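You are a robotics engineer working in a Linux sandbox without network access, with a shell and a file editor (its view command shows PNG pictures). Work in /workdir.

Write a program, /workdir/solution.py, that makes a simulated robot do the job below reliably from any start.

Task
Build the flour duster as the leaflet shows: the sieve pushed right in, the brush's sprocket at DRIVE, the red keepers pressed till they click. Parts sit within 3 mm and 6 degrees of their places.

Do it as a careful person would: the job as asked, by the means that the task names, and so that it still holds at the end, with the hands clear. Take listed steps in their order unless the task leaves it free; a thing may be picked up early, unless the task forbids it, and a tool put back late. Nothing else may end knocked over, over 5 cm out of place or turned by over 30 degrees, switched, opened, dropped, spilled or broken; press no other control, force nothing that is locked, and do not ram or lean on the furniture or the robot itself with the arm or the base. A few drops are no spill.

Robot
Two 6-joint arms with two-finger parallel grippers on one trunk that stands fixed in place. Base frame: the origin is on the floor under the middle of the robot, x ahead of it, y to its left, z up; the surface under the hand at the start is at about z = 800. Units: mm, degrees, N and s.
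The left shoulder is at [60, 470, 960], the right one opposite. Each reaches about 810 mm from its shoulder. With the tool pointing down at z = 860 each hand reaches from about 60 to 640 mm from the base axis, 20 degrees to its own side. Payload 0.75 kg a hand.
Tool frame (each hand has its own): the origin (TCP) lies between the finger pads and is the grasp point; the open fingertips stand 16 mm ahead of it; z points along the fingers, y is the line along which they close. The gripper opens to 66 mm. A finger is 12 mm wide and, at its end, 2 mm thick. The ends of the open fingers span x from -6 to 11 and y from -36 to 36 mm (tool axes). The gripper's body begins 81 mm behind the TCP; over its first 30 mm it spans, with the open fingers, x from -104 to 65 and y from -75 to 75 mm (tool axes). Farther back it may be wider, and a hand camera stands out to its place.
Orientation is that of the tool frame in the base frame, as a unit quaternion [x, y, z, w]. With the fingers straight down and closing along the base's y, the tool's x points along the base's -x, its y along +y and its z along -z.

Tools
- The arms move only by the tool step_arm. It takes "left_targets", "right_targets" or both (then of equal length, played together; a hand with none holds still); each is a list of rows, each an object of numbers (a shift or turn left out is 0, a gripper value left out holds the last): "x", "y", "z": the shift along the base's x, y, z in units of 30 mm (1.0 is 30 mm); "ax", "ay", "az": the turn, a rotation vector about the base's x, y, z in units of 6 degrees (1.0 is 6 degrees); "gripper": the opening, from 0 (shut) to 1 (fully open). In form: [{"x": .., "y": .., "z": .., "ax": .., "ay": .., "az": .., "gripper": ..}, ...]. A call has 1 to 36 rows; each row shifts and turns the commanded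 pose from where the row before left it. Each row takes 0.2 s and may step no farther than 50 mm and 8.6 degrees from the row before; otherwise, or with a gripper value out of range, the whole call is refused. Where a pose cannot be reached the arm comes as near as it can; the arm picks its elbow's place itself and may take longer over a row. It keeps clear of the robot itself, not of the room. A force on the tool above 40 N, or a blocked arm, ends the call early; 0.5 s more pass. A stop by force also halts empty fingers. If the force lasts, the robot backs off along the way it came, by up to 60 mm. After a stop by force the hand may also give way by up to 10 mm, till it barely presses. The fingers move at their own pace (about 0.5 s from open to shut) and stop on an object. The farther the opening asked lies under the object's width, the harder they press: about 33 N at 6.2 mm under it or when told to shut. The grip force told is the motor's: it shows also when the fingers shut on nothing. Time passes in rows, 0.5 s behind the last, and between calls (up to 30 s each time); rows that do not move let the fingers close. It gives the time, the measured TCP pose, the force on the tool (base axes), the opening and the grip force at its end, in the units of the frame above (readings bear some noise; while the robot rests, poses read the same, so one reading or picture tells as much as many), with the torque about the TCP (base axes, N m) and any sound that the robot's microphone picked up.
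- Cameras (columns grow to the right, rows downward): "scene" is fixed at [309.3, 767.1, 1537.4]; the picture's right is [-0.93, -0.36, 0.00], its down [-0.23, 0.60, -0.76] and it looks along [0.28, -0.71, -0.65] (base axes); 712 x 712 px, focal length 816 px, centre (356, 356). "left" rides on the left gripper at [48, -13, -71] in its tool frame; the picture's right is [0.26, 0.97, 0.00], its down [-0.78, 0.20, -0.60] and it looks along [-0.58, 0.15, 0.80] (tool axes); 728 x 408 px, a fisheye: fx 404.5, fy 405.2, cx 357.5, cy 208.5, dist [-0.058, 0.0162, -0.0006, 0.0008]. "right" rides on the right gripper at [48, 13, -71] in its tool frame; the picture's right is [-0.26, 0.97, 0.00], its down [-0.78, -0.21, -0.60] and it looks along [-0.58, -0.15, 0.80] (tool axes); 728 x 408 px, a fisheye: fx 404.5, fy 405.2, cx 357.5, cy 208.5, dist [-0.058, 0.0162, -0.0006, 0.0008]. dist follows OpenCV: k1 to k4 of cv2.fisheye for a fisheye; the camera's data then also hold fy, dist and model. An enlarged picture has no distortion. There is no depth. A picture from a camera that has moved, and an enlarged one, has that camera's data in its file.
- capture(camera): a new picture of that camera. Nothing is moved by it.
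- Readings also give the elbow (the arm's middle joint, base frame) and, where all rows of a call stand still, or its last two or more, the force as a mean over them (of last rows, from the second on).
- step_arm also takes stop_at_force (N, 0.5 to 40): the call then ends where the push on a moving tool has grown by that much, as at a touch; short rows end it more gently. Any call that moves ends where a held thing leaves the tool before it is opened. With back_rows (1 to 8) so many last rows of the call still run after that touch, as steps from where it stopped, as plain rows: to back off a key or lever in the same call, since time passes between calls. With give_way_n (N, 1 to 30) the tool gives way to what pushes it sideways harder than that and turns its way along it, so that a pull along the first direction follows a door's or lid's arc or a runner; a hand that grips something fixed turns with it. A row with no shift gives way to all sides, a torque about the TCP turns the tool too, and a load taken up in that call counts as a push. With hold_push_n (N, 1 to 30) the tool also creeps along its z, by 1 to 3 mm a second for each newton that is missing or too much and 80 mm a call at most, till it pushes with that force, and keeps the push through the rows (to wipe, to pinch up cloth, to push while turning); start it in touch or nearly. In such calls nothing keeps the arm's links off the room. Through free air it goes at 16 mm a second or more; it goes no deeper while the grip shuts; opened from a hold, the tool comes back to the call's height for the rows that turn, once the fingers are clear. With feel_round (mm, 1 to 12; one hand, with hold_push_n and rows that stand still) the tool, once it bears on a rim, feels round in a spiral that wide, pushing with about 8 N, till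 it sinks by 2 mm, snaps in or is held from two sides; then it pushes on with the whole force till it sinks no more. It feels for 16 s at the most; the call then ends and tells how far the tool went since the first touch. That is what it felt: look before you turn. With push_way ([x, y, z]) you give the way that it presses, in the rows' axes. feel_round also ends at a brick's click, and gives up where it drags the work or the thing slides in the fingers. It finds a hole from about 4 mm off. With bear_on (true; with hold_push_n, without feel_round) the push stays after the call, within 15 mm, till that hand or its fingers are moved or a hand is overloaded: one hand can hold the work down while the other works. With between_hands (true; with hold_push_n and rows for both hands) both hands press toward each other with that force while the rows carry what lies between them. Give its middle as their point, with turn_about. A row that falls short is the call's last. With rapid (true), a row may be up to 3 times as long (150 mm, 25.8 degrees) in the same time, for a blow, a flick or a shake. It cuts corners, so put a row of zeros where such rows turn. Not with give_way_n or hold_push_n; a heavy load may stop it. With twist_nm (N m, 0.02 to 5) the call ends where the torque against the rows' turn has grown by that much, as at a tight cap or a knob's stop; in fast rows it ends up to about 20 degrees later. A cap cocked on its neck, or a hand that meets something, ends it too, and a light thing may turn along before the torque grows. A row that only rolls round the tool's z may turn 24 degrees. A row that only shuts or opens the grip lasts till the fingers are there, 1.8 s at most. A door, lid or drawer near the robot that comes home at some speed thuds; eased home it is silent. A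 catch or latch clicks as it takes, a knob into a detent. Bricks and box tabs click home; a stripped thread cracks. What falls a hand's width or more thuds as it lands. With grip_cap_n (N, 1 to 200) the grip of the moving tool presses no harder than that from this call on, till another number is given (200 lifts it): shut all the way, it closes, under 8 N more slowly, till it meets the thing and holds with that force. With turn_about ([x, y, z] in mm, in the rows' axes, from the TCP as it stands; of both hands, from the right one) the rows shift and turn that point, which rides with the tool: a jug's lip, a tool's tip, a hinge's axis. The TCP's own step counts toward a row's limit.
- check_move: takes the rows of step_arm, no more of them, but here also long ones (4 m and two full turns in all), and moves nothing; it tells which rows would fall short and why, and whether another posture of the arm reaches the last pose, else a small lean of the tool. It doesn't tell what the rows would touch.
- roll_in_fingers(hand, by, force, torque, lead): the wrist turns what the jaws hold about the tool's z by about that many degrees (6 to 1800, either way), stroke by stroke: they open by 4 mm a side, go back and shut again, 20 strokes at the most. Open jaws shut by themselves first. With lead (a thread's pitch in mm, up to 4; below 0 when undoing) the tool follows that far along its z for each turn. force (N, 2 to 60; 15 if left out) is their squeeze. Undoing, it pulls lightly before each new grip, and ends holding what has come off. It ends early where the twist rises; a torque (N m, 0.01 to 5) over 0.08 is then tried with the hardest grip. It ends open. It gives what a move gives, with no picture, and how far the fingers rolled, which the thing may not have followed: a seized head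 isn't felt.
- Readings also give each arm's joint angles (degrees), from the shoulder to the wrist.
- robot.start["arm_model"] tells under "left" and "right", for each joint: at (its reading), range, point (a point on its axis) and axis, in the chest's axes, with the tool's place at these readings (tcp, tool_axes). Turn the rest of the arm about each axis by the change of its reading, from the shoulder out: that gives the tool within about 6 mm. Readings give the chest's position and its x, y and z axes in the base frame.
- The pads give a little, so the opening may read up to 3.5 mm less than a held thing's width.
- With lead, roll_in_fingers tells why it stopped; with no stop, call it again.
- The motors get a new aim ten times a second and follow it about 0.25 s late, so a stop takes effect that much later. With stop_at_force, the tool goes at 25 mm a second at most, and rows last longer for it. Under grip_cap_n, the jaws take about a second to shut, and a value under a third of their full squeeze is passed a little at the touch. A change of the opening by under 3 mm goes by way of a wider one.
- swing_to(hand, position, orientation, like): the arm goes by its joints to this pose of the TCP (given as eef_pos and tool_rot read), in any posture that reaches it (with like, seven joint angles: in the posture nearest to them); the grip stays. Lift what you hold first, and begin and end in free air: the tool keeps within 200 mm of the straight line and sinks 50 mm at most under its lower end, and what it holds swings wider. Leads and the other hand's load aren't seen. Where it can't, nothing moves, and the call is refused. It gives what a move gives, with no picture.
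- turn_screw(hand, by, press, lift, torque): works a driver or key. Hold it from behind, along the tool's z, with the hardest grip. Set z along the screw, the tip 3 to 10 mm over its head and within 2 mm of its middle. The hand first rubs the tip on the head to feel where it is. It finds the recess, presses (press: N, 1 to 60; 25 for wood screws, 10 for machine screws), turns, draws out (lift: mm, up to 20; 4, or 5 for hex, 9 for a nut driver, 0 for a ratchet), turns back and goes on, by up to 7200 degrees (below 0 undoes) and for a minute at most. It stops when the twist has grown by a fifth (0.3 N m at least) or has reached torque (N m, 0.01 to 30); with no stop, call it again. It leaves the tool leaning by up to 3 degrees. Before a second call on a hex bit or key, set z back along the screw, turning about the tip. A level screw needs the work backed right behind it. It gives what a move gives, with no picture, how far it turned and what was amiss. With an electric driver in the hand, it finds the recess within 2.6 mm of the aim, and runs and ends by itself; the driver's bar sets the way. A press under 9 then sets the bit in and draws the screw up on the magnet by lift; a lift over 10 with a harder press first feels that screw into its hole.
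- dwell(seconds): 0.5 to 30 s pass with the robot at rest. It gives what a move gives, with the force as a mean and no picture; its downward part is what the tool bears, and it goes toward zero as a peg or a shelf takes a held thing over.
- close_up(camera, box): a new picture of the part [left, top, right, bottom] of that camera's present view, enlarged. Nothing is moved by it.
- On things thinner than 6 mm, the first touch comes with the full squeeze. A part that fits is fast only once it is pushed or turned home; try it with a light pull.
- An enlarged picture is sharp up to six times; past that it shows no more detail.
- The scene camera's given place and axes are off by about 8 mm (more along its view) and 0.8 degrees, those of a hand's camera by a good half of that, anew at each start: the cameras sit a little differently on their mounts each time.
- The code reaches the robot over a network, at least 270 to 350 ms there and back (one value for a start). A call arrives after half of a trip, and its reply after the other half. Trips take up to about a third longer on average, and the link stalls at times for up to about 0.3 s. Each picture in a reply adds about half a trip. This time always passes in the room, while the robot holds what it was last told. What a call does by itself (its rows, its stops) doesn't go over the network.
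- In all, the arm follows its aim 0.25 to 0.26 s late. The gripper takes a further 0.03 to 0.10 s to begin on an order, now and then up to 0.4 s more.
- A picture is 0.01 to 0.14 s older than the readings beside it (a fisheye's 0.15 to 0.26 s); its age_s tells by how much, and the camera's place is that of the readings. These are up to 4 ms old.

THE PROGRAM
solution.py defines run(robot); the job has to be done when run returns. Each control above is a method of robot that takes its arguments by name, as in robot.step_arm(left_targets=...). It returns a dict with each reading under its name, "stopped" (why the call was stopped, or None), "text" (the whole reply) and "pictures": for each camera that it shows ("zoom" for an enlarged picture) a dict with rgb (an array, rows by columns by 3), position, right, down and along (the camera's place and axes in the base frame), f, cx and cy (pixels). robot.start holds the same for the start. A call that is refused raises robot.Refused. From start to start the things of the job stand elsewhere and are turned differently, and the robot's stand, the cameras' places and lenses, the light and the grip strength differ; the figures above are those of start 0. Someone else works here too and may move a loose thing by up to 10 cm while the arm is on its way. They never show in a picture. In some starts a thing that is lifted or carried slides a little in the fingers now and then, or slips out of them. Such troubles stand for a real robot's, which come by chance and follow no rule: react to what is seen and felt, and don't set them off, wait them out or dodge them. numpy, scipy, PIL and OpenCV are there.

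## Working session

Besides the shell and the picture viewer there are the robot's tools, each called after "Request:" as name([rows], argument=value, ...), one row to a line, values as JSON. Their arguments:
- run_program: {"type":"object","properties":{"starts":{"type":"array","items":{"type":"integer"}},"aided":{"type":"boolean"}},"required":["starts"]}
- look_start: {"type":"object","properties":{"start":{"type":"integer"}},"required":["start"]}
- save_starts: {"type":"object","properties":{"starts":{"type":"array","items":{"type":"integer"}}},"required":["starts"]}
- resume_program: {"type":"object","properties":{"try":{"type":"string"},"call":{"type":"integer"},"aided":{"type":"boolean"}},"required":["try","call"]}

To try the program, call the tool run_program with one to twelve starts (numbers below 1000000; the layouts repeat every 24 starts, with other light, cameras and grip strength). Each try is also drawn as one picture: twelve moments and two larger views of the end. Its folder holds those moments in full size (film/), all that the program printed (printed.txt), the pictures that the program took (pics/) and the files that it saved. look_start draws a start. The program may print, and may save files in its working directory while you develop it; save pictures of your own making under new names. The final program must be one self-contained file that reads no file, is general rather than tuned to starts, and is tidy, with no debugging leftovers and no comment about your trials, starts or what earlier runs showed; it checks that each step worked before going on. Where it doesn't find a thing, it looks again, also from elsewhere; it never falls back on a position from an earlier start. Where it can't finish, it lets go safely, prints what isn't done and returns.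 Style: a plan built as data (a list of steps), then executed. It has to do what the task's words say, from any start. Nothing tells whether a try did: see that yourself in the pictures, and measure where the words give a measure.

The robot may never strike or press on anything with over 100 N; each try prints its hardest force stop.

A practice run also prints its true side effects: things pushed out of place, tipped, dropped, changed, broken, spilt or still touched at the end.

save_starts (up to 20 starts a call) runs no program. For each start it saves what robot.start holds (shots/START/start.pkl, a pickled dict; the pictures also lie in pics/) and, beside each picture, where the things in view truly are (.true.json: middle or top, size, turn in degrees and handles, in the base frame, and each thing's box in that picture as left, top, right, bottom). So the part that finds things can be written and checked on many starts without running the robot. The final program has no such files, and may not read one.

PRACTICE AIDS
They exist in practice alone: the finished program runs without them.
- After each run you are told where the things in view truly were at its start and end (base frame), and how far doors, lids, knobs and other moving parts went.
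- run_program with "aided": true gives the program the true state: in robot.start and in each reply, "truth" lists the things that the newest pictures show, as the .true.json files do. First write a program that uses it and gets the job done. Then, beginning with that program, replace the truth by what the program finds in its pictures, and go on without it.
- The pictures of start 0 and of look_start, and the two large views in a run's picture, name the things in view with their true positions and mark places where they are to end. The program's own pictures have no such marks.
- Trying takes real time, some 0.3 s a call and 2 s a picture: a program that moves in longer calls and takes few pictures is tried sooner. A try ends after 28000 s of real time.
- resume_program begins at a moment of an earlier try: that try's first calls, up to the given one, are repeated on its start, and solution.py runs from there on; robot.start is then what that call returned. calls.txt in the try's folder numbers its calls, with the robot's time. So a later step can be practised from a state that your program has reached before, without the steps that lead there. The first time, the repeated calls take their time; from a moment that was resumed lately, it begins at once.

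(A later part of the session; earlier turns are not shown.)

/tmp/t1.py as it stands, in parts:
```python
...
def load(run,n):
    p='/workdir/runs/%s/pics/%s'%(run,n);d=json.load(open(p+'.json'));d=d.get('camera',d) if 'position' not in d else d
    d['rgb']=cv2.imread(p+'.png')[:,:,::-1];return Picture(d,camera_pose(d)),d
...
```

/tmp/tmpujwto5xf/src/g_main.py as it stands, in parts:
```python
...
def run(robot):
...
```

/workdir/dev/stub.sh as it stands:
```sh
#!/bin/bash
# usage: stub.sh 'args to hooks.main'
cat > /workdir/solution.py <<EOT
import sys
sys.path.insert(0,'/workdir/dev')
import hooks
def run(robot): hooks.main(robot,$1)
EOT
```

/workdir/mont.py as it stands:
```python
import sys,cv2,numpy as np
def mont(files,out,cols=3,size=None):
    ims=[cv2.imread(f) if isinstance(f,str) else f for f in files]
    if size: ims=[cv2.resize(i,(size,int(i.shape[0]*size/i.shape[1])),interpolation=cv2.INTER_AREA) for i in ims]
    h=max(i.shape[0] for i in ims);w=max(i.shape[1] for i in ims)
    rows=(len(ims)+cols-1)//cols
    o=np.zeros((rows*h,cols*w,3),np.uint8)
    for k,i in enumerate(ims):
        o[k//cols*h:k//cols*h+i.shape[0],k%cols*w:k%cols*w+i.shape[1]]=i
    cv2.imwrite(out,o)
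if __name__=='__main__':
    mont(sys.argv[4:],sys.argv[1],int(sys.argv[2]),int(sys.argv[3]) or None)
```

```bash
cd /workdir && cp solution.py dev/solution_043.py && python - <<'E'
import json,glob
for f in sorted(glob.glob('/workdir/runs/043_start124/pics/*.json'),key=lambda f:int(f.split('/')[-1].split('_')[0]))[:110]:
    d=json.load(open(f));print(f.split('/')[-1][:-5],[round(v) for v in d['position']],end='; ')
E
```

```text
000_left [284, 110, 1113]; 000_scene [293, 431, 1773]; 000_right [213, -110, 1145]; 002_left [296, 188, 1073]; 005_right [292, -189, 1070]; 009_scene [293, 431, 1773]; 010_zoom [293, 431, 1773]; 011_zoom [293, 431, 1773]; 014_left [456, 80, 988]; 017_zoom [594, 321, 1106]; 020_zoom [256, 5, 1090]; 023_zoom [436, 268, 1110]; 027_right [468, -186, 1026]; 030_zoom [370, 40, 1084]; 033_zoom [595, -387, 1049]; 036_zoom [365, -188, 1052]; 039_scene [293, 431, 1773]; 040_scene [293, 431, 1773]; 041_scene [293, 431, 1773]; 042_zoom [293, 431, 1773]; 043_zoom [293, 431, 1773]; 044_zoom [293, 431, 1773]; 045_zoom [293, 431, 1773]; 047_zoom [293, 431, 1773]; 048_zoom [293, 431, 1773]; 050_zoom [293, 431, 1773]; 053_zoom [347, 194, 945]; 056_zoom [423, 188, 942]; 065_zoom [393, 260, 930]; 075_zoom [361, -216, 1013]; 077_right [496, -199, 925]; 088_right [358, -366, 923]; 096_right [599, -223, 905]; 113_zoom [387, -148, 1085]; 115_right [456, -155, 974]; 130_zoom [254, -96, 1088]; 132_right [276, -23, 979]; 145_zoom [270, -106, 1087]; 149_zoom [562, 245, 959]; 151_zoom [610, 279, 905]; 163_zoom [245, -88, 1067]; 168_zoom [245, -87, 1068]; 173_zoom [245, -86, 1068]; 177_zoom [477, 324, 952]; 179_zoom [603, 346, 936]; 188_zoom [426, 112, 1019]; 200_zoom [435, 134, 968]; 202_zoom [408, 200, 963]; 205_zoom [441, 233, 934]; 213_zoom [304, 306, 919]; 221_zoom [227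, 358, 956]; 223_zoom [250, 416, 951]; 225_scene [293, 431, 1773]; 226_zoom [293, 431, 1773]; 227_zoom [293, 431, 1773]; 228_zoom [293, 431, 1773]; 230_left [283, 191, 1124]; 231_zoom [283, 190, 1124]; 232_zoom [284, 190, 1124]; 233_zoom [284, 190, 1124]; 237_right [279, -181, 1114]; 238_zoom [279, -181, 1114]; 239_zoom [280, -181, 1115]; 240_zoom [280, -180, 1115]; 242_right [350, -362, 1116]; 243_zoom [350, -362, 1116]; 247_left [343, 388, 1121]; 248_zoom [344, 388, 1121]; 249_zoom [344, 388, 1121]; 250_zoom [344, 388, 1122]; 252_left [288, 56, 1135]; 253_zoom [288, 56, 1135]; 254_zoom [288, 56, 1135]; 255_zoom [288, 56, 1135]; 257_left [253, 369, 1151]; 258_zoom [253, 369, 1151]; 260_zoom [253, 369, 1151]; 261_zoom [253, 369, 1151]; 264_right [256, -285, 1126]; 265_zoom [256, -284, 1126]; 266_zoom [256, -284, 1126]; 269_left [427, 127, 1108]; 270_zoom [427, 127, 1108]; 271_zoom [427, 127, 1108]; 275_right [422, -104, 1098]; 276_zoom [422, -104, 1098]; 277_zoom [422, -104, 1098]; 278_zoom [422, -104, 1098]; 282_zoom [340, -153, 1083]; 284_scene [293, 431, 1773]; 285_zoom [293, 431, 1773]; 286_zoom [293, 431, 1773]; 287_zoom [293, 431, 1773]; 289_left [283, 192, 1122]; 290_zoom [284, 192, 1122]; 291_zoom [284, 192, 1123]; 292_zoom [284, 192, 1123]; 295_right [280, -181, 1114]; 296_zoom [280, -180, 1115]; 298_zoom [280, -180, 1115]; 299_zoom [280, -180, 1115]; 301_right [347, -364, 1116]; 302_zoom [347, -364, 1116]; 305_left [343, 388, 1116]; 306_zoom [343, 388, 1116]; 307_zoom [344, 388, 1117]; 309_left [287, 57, 1136]; 310_zoom [287, 57, 1137]; 311_zoom [287, 57, 1137]; 312_zoom [287, 57, 1137]; 
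```

View /workdir/runs/043_start124/film.png

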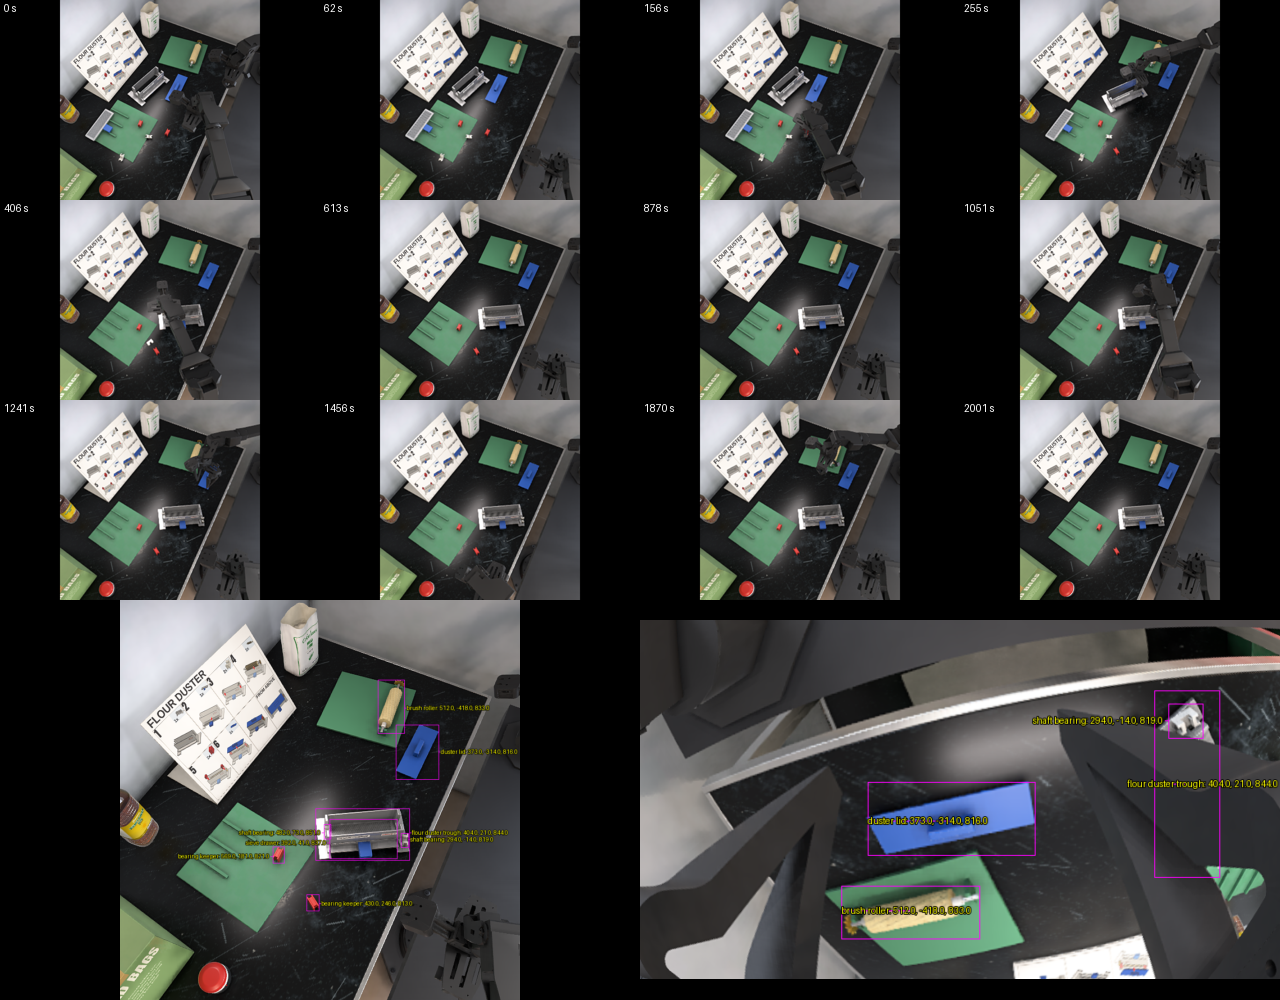

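```bash
cd /workdir && P=runs/043_start124/pics; python mont.py v/a.png 5 330 $P/202_zoom.png $P/205_zoom.png $P/213_zoom.png $P/221_zoom.png $P/223_zoom.png $P/225_scene.png $P/230_left.png $P/237_right.png $P/252_left.png $P/264_right.png; awk '$2>400 && $2<520' runs/043_start124/calls.txt | tr '\n' ';'
```

```text
158 400.1 s step_arm;159 402.1 s step_arm;160 404.1 s step_arm;161 406.0 s step_arm;162 408.0 s step_arm;163 409.9 s step_arm;164 412.6 s step_arm;165 413.9 s step_arm;166 415.2 s step_arm;167 417.5 s step_arm;168 417.8 s close_up;169 424.5 s step_arm;170 424.9 s close_up;171 432.7 s step_arm;172 433.1 s close_up;173 435.2 s step_arm;174 437.0 s step_arm;175 438.2 s step_arm;176 439.6 s step_arm;177 441.4 s step_arm;178 442.9 s step_arm;179 448.5 s step_arm;180 448.9 s close_up;181 451.6 s step_arm;182 453.3 s step_arm;183 454.6 s step_arm;184 455.8 s step_arm;185 457.5 s step_arm;186 461.5 s step_arm;187 461.8 s close_up;188 467.5 s step_arm;189 467.8 s close_up;190 475.1 s step_arm;191 475.5 s capture;192 478.4 s close_up;193 481.3 s close_up;194 484.4 s close_up;195 489.2 s step_arm;196 489.5 s capture;197 493.0 s close_up;198 495.8 s close_up;199 498.5 s close_up;200 501.8 s step_arm;201 504.1 s step_arm;202 504.6 s capture;203 508.1 s close_up;204 510.6 s close_up;205 513.2 s close_up;206 518.2 s step_arm;207 518.6 s capture;208 519.5 s close_up;
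```

View /workdir/v/a.png

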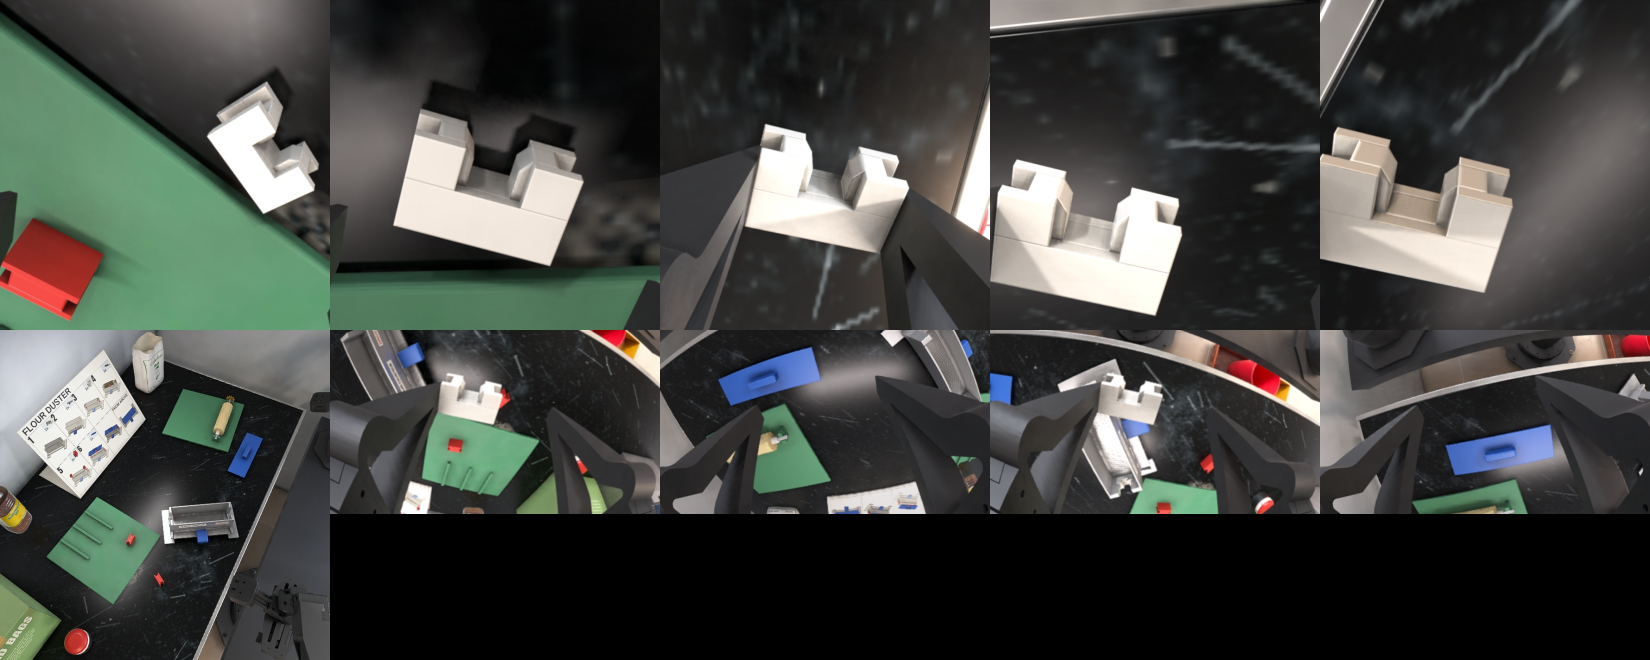

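```bash
cd /workdir && python - <<'E'
import json,glob,subprocess
fs=sorted(glob.glob('/workdir/runs/043_start125/pics/*.json'),key=lambda f:int(f.split('/')[-1].split('_')[0]))
for f in fs[58:100]:
    d=json.load(open(f));print(f.split('/')[-1][:-5],[round(v) for v in d['position']],end='; ')
subprocess.run(['python','mont.py','v/a.png','5','330']+[f[:-4]+'png' for f in fs[68:88]])
E
```

```text
254_zoom [404, 154, 995]; 256_zoom [508, 124, 913]; 259_zoom [642, 151, 933]; 270_zoom [296, 364, 942]; 278_zoom [220, 374, 956]; 280_zoom [286, 261, 855]; 289_zoom [344, 355, 914]; 296_zoom [252, 391, 963]; 298_zoom [292, 343, 930]; 304_zoom [289, 33, 1030]; 327_zoom [263, 25, 998]; 330_zoom [254, 32, 987]; 346_zoom [205, 44, 1000]; 348_zoom [257, 36, 985]; 366_zoom [204, 45, 1003]; 368_zoom [256, 38, 984]; 385_zoom [248, 167, 1080]; 388_zoom [245, -89, 1002]; 391_zoom [255, 38, 977]; 399_zoom [283, 43, 1030]; 412_zoom [252, 36, 991]; 414_zoom [254, 37, 988]; 434_zoom [205, 44, 1003]; 436_zoom [257, 37, 986]; 450_zoom [205, 46, 1000]; 452_zoom [259, 40, 986]; 472_zoom [250, 169, 1082]; 475_zoom [244, -87, 1002]; 478_zoom [253, 37, 980]; 488_zoom [284, 42, 1031]; 501_zoom [251, 37, 992]; 503_zoom [256, 36, 987]; 519_zoom [203, 45, 1001]; 521_zoom [258, 38, 986]; 536_zoom [205, 46, 1002]; 538_zoom [258, 37, 984]; 556_zoom [247, 164, 1082]; 559_zoom [245, -88, 1004]; 563_zoom [256, 37, 981]; 571_zoom [285, 43, 1033]; 596_zoom [251, 38, 993]; 598_zoom [256, 35, 987]; 
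```

View /workdir/v/a.png

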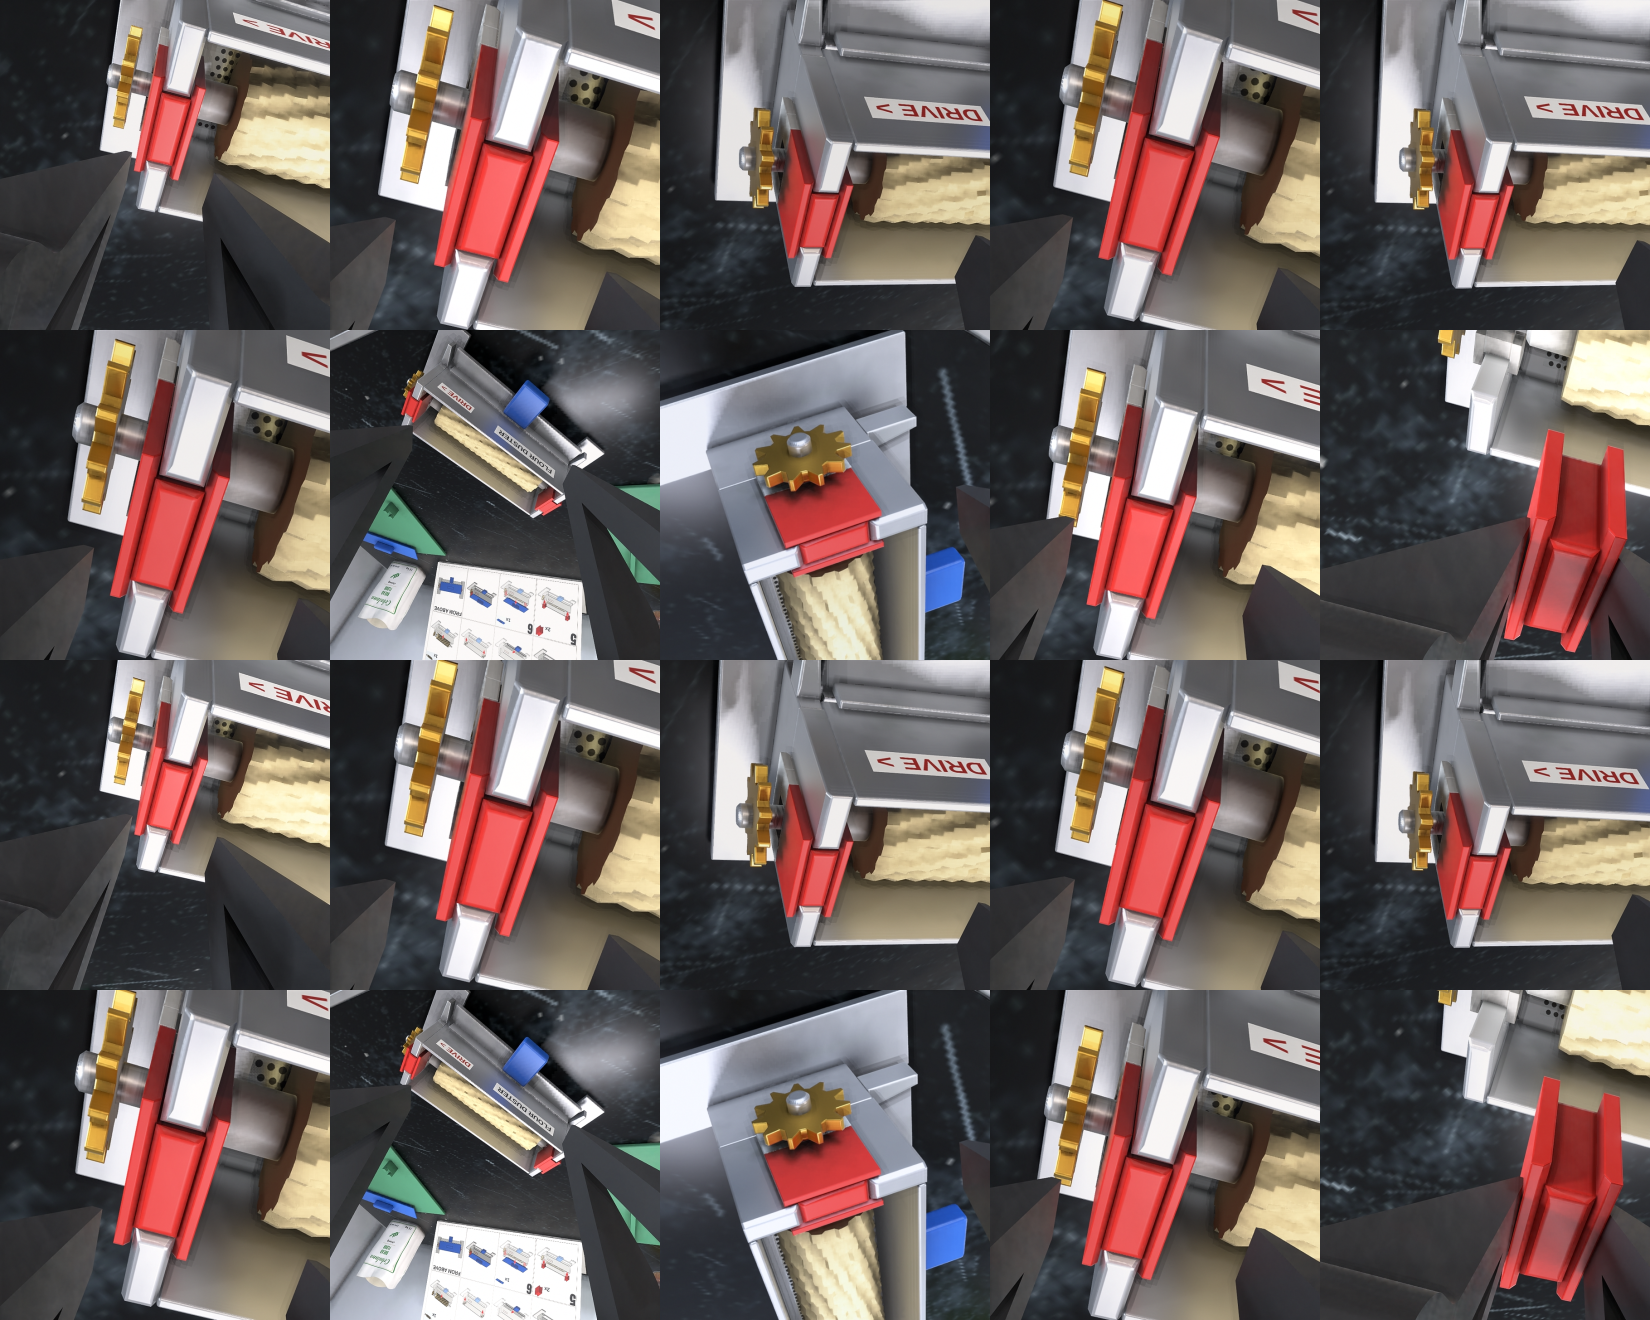

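```bash
cd /workdir && dev/stub.sh "quiet=True,tries=1,upto=11"
```

```text
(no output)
```

Request:
run_program(starts=[125], aided=true)

```text
start 125: the program ran to its end; ended at 729 s after 342 calls; force stops 0; side effects: none; picture: runs/044_start125/film.png
truly, at the start (base frame, mm): flour duster trough middle [523.0, -130.0, 844.0], turned 9.0 degrees; sieve drawer middle [721.0, 310.0, 824.0], turned 91.0 degrees; shaft bearing middle [630.0, 380.0, 817.0], turned -23.0 degrees; shaft bearing middle [626.0, 52.0, 809.0], turned 102.0 degrees; brush roller middle [551.0, -383.0, 833.0], turned -89.0 degrees; duster lid middle [708.0, -438.0, 824.0], turned -116.0 degrees; bearing keeper middle [551.0, 257.0, 821.0], turned -148.0 degrees; bearing keeper middle [651.0, 123.0, 808.0], turned 29.0 degrees; tool box lid middle [570.0, 835.0, 975.0], turned to -0.0 degrees (shut 0.0, open 100.0); steel tool box middle [575.0, 844.0, 885.0], turned -90.0 degrees; dial middle [540.0, 500.0, 848.0], turned to 0.0 degrees (shut 0.0, open 355.0); kitchen timer middle [540.0, 500.0, 817.0], turned -90.0 degrees
truly, at the end (base frame, mm): flour duster trough middle [391.0, 46.0, 844.0], turned -141.0 degrees; sieve drawer middle [377.0, 65.0, 837.0], turned -141.0 degrees; shaft bearing middle [464.0, 104.0, 851.0], turned -141.0 degrees; shaft bearing middle [318.0, -14.0, 851.0], turned 40.0 degrees; brush roller middle [388.0, 43.0, 856.0], turned -141.0 degrees; duster lid middle [708.0, -438.0, 824.0], turned -116.0 degrees; bearing keeper middle [464.0, 105.0, 874.0], turned -141.0 degrees; bearing keeper middle [318.0, -14.0, 874.0], turned -141.0 degrees
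truly, parts that move: tool box lid turns from 0 (shut) to 100 (open) degrees: -0 at the start, -0 to -0 on the way, -0 at the end; dial turns from 0 (shut) to 355 (open) degrees: 0 at the start, 0 to 0 on the way, 0 at the end
```

```bash
cd /workdir && sed -n '/step 9/,$p' runs/044_start125/trace.txt | grep -v "ray\|spot\|refine" | cut -c1-170
```

```text
[196 457s] == step 9 click in the keeper opposite DRIVE
[199 468s] take keeper left w15 pad [ 0.   0.  22.5] tilt 15 q [-20.  35.  82. -11.  52.  44.]
[203 477s]   reach 1 [ 0.2 -0.  -2.1] (2,)
[204 478s]   push lag [-0.3  1.6 -3.6] F [-8.4, 3.6, 1.3] w 31.8
[205 480s]   reach 1 [ 1.1 -0.1  0. ] (1.3, 2)
[206 481s]   took w 14.1
[207 483s] insert keeper q [-42.  31.  79.  -2.  56.  11.]
[209 486s] trough by left 0.54 moved [ 2.9  1.4 -1.1 -0.  -0.4  0.3] (385.0 44.7 0.8 y-140.6 t0.1) err [-6.1 -1.3  0.8] y0 tilt 0
[209 486s] hold keeper True 0.69 w14.1 moved [-0.6  1.  -0.7  0.4 -0.  -0.5] err [-6.3 -1.1  0.9] y-0 tilt 1
[209 486s]   fused err [-6.3 -1.1  0.9] y-0 tilt 1 trough err [-6.1 -1.3  0.8] y0 tilt 0
[214 498s]   home_in True 5 [-0.5  0.1  1.2] [-0.5  0.1 -0.1]
[215 500s]   push lag [-0.7  0.2 -1.3] F [2.5, -1.4, 3.4] w 14.1
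[216 502s] SOUND snap
[216 502s]   push lag [-0.2 -0.4 -4.9] F [1.1, -0.3, 14.3] w 14.1
[220 506s] trough by left 0.65 moved [ 0.1  0.5 -0.8 -0.1  0.1 -0.1] (385.1 44.7 -0.1 y-140.7 t0.2) err [-6.  -1.4 -0.1] y0 tilt 0
[220 506s] INSPECT keeper left 0.63 [ 0.1 -0.1  0.5  0.   0.1 -0. ] err [-6.1 -0.9  0.7] y0 tilt 0
[220 506s]   MISFIT [0.5 0.2] [ 0.1 -0.1  0.5  0.   0.1 -0. ]
[220 506s] == step 10 click in the keeper at DRIVE
[222 512s] move_aside 1.4s
[222 512s] take keeper left w32 pad [ 0.   0.  13.5] tilt 37 q [-24.  60.  46. -31.  49.  56.]
[228 528s]   reach 3 [ 0.5 -0.4  0.6] (2,)
[229 529s]   push lag [-0.8  0.7 -6.5] F [-13.3, 6.3, 2.3] w 48.1
[231 532s]   reach 2 [1.7 0.4 1. ] (1.3, 2)
[232 533s]   took w 31.1
[233 534s] set_down keeper (293.2 338.3 7.6 y60.0 t90.0) q [ -52.   15.  134.   43.   56. -145.]
[235 542s] hold keeper True 0.58 w31.1 moved [-1.7 -0.8 -0.5  0.8 -0.9 -0.3] err [-6.4  0.3  0.9] y-4 tilt 87
[236 545s]   reach 1 [-0.5 -0.5  1.7] (3,)
[237 547s]   push lag [-0.1 -0.7 -1.8] F [-0.4, -3.1, 11.2] w 31.1
[242 555s] move_aside 1.8s
[242 555s] take keeper left w32 pad [ 0.   0.  13.5] tilt 45 q [ -56.   20.  132.   46.   62. -151.]
[246 568s]   push lag [ 0.4  0.  -0.4] F [0.0, -2.8, 4.3] w 48.4
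[247 570s]   took w 31.0
[248 571s] set_down keeper (300.0 350.0 0.0 y-165.0 t0.0) q [-12.  30. 110. -19.  82. -17.]
[250 576s] hold keeper True 0.48 w31.0 moved [-1.2 -0.2 -2.   0.1  0.1 -0.5] err [-5.5 -0.5 -0.7] y1 tilt 179
[251 578s]   reach 1 [ 0.2  0.3 -0.1] (3,)
[252 580s]   push lag [ 1.7 -0.1 -0.2] F [2.0, -0.3, 5.9] w 31.0
[257 587s] take keeper left w15 pad [ 0.   0.  22.5] tilt 8 q [-23.  -1. 141. -10.  36.  61.]
[261 597s]   push lag [0.3 0.3 0.3] F [1.1, 0.4, 4.5] w 30.9
[262 599s]   took w 14.0
[263 600s] insert keeper q [-63.  38.  65.   2.  70. -13.]
[265 604s] trough by left 0.52 moved [-0.8 -0.6  0.9 -0.  -0.   0.1] (385.1 45.9 0.8 y-140.6 t0.2) err [-5.9 -0.3  0.8] y0 tilt 0
[265 604s] hold keeper True 0.63 w14.0 moved [-0.8  0.8 -0.2 -0.2 -0.2 -0.1] err [-5.2 -1.5 -0.6] y1 tilt 179
[265 604s]   fused err [-5.2 -1.5 -0.6] y1 tilt 179 trough err [-5.9 -0.3  0.8] y0 tilt 0
[279 634s]   home_in False 14 [0.1 1.  3. ] [-0.2 -0.1 -0.2]
[280 635s]   push lag [-0.5  0.7 -3.1] F [0.6, -1.3, 3.6] w 14.0
[281 637s]   push lag [-0.5  0.8 -3.2] F [1.9, -5.3, 12.0] w 14.0
[282 639s]   push lag [-0.3  0.5 -3.4] F [1.8, -4.3, 15.4] w 14.0
[283 640s]   push lag [-0.4  0.6 -3.4] F [-4.8, 8.8, 11.0] w 14.0
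[284 641s]   push lag [-0.3  0.8 -3.4] F [-3.3, 7.2, 12.7] w 14.0
[285 642s]   push lag [-0.7  1.2 -3.2] F [-3.1, 6.5, 15.7] w 14.0
[289 647s] trough by left 0.64 moved [ 0.4  0.4 -0.5 -0.   0.1 -0. ] (385.2 45.4 0.5 y-140.7 t0.3) err [-5.9 -0.9  0.5] y0 tilt 0
[289 647s] INSPECT keeper left 0.58 [-0.  -0.   0.7 -0.  -0.4  0.4] err [-5.7 -0.7  0.8] y1 tilt 180
[289 647s]   MISFIT [0.7 0.4] [-0.  -0.   0.7 -0.  -0.4  0.4]
[289 647s] PRESS AGAIN
[289 647s] take keeper left w15 pad [ 0.   0.  22.5] tilt 15 q [-64.  32.  76.   5.  58. -16.]
[293 656s]   push lag [ 0.5 -1.2 -0.2] F [-3.3, 7.3, 0.8] w 31.0
[294 657s]   reach 1 [ 0.2 -0.3 -0.6] (1.3, 2)
[295 658s]   took w 14.1
[297 661s]   push lag [-0.4  0.2 -4.9] F [-0.3, -1.0, 10.6] w 14.1
[298 663s]   push lag [-0.5  0.3 -4.9] F [-2.0, 3.1, 15.4] w 14.1
[299 664s]   push lag [-0.5  0.5 -4.8] F [-7.1, 15.3, 14.8] w 14.1
[300 665s]   push lag [-0.7  0.4 -4.7] F [-3.8, 6.4, 23.1] w 14.1
[301 666s]   push lag [-0.7  0.7 -4.7] F [-10.2, 19.7, 21.2] w 14.1
[306 673s] trough by left 0.51 moved [-0.3 -1.   0.1 -0.1 -0.2  0. ] (384.6 46.2 0.3 y-140.6 t0.2) err [-6.4  0.1  0.3] y0 tilt 0
[306 673s] INSPECT keeper left 0.60 [-0.3 -0.9 -0.4  0.1  0.3  0.1] err [-5.6 -0.4 -0.2] y0 tilt 180
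[306 673s]   MISFIT [-0.4  0.9] [-0.3 -0.9 -0.4  0.1  0.3  0.1]
[306 673s] PRESS AGAIN
[306 673s] take keeper left w15 pad [ 0.   0.  22.5] tilt 15 q [-64.  32.  76.   4.  57. -15.]
[311 683s]   reach 2 [ 0.3 -1.3 -1.8] (2,)
[312 684s]   push lag [ 0.3 -0.7  0.2] F [-4.0, 6.8, 0.5] w 31.1
[313 686s]   took w 14.1
[315 689s]   push lag [-0.5 -0.3 -4.9] F [0.9, -2.6, 11.1] w 14.1
[316 690s]   push lag [-0.3  0.4 -4.7] F [-7.5, 14.2, 10.3] w 14.1
[317 691s]   push lag [-0.3  0.4 -4.6] F [-2.6, 3.9, 19.1] w 14.0
[318 692s]   push lag [-0.4  0.5 -4.6] F [-5.0, 8.9, 22.7] w 14.0
[319 694s]   push lag [-0.4  0.6 -4.5] F [-5.7, 10.3, 25.8] w 14.0
[324 700s] trough by left 0.54 moved [ 0.2  0.6 -0.1  0.1  0.3 -0.2] (385.3 45.6 0.7 y-140.8 t0.4) err [-5.9 -0.7  0.7] y0 tilt 0
[324 700s] INSPECT keeper left 0.62 [-0.2 -0.7 -0.   0.1  0.7  0.2] err [-5.4 -0.8  0.1] y0 tilt 180
[324 700s]   MISFIT [-0.   0.7] [-0.2 -0.7 -0.   0.1  0.7  0.2]
[324 700s] PRESS AGAIN
[324 700s] take keeper left w15 pad [ 0.   0.  22.5] tilt 15 q [-64.  32.  76.   4.  57. -15.]
[328 708s]   push lag [-0.7  2.3 -3.2] F [-0.5, -0.7, 2.7] w 30.9
[329 709s]   reach 1 [-0.4 -0.1 -1.8] (1.3, 2)
[330 710s]   took w 14.0
[332 714s]   push lag [ 0.1  0.3 -4.9] F [-1.1, 1.9, 8.3] w 14.0
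[333 715s]   push lag [-0.   0.4 -4.7] F [-1.4, 1.0, 14.6] w 13.9
[334 716s]   push lag [-0.1  0.5 -4.7] F [-6.7, 13.6, 13.1] w 13.9
[335 717s]   push lag [ 0.   0.5 -4.7] F [-4.3, 9.4, 18.6] w 13.9
[336 719s]   push lag [-0.1  0.5 -4.7] F [-6.8, 13.4, 20.2] w 13.9
[339 723s] PRINT click in the keeper at DRIVE: the keeper does not sit in its place
[341 725s] PRINT Not done: click in the keeper at DRIVE
[342 728s] cpu 117
```

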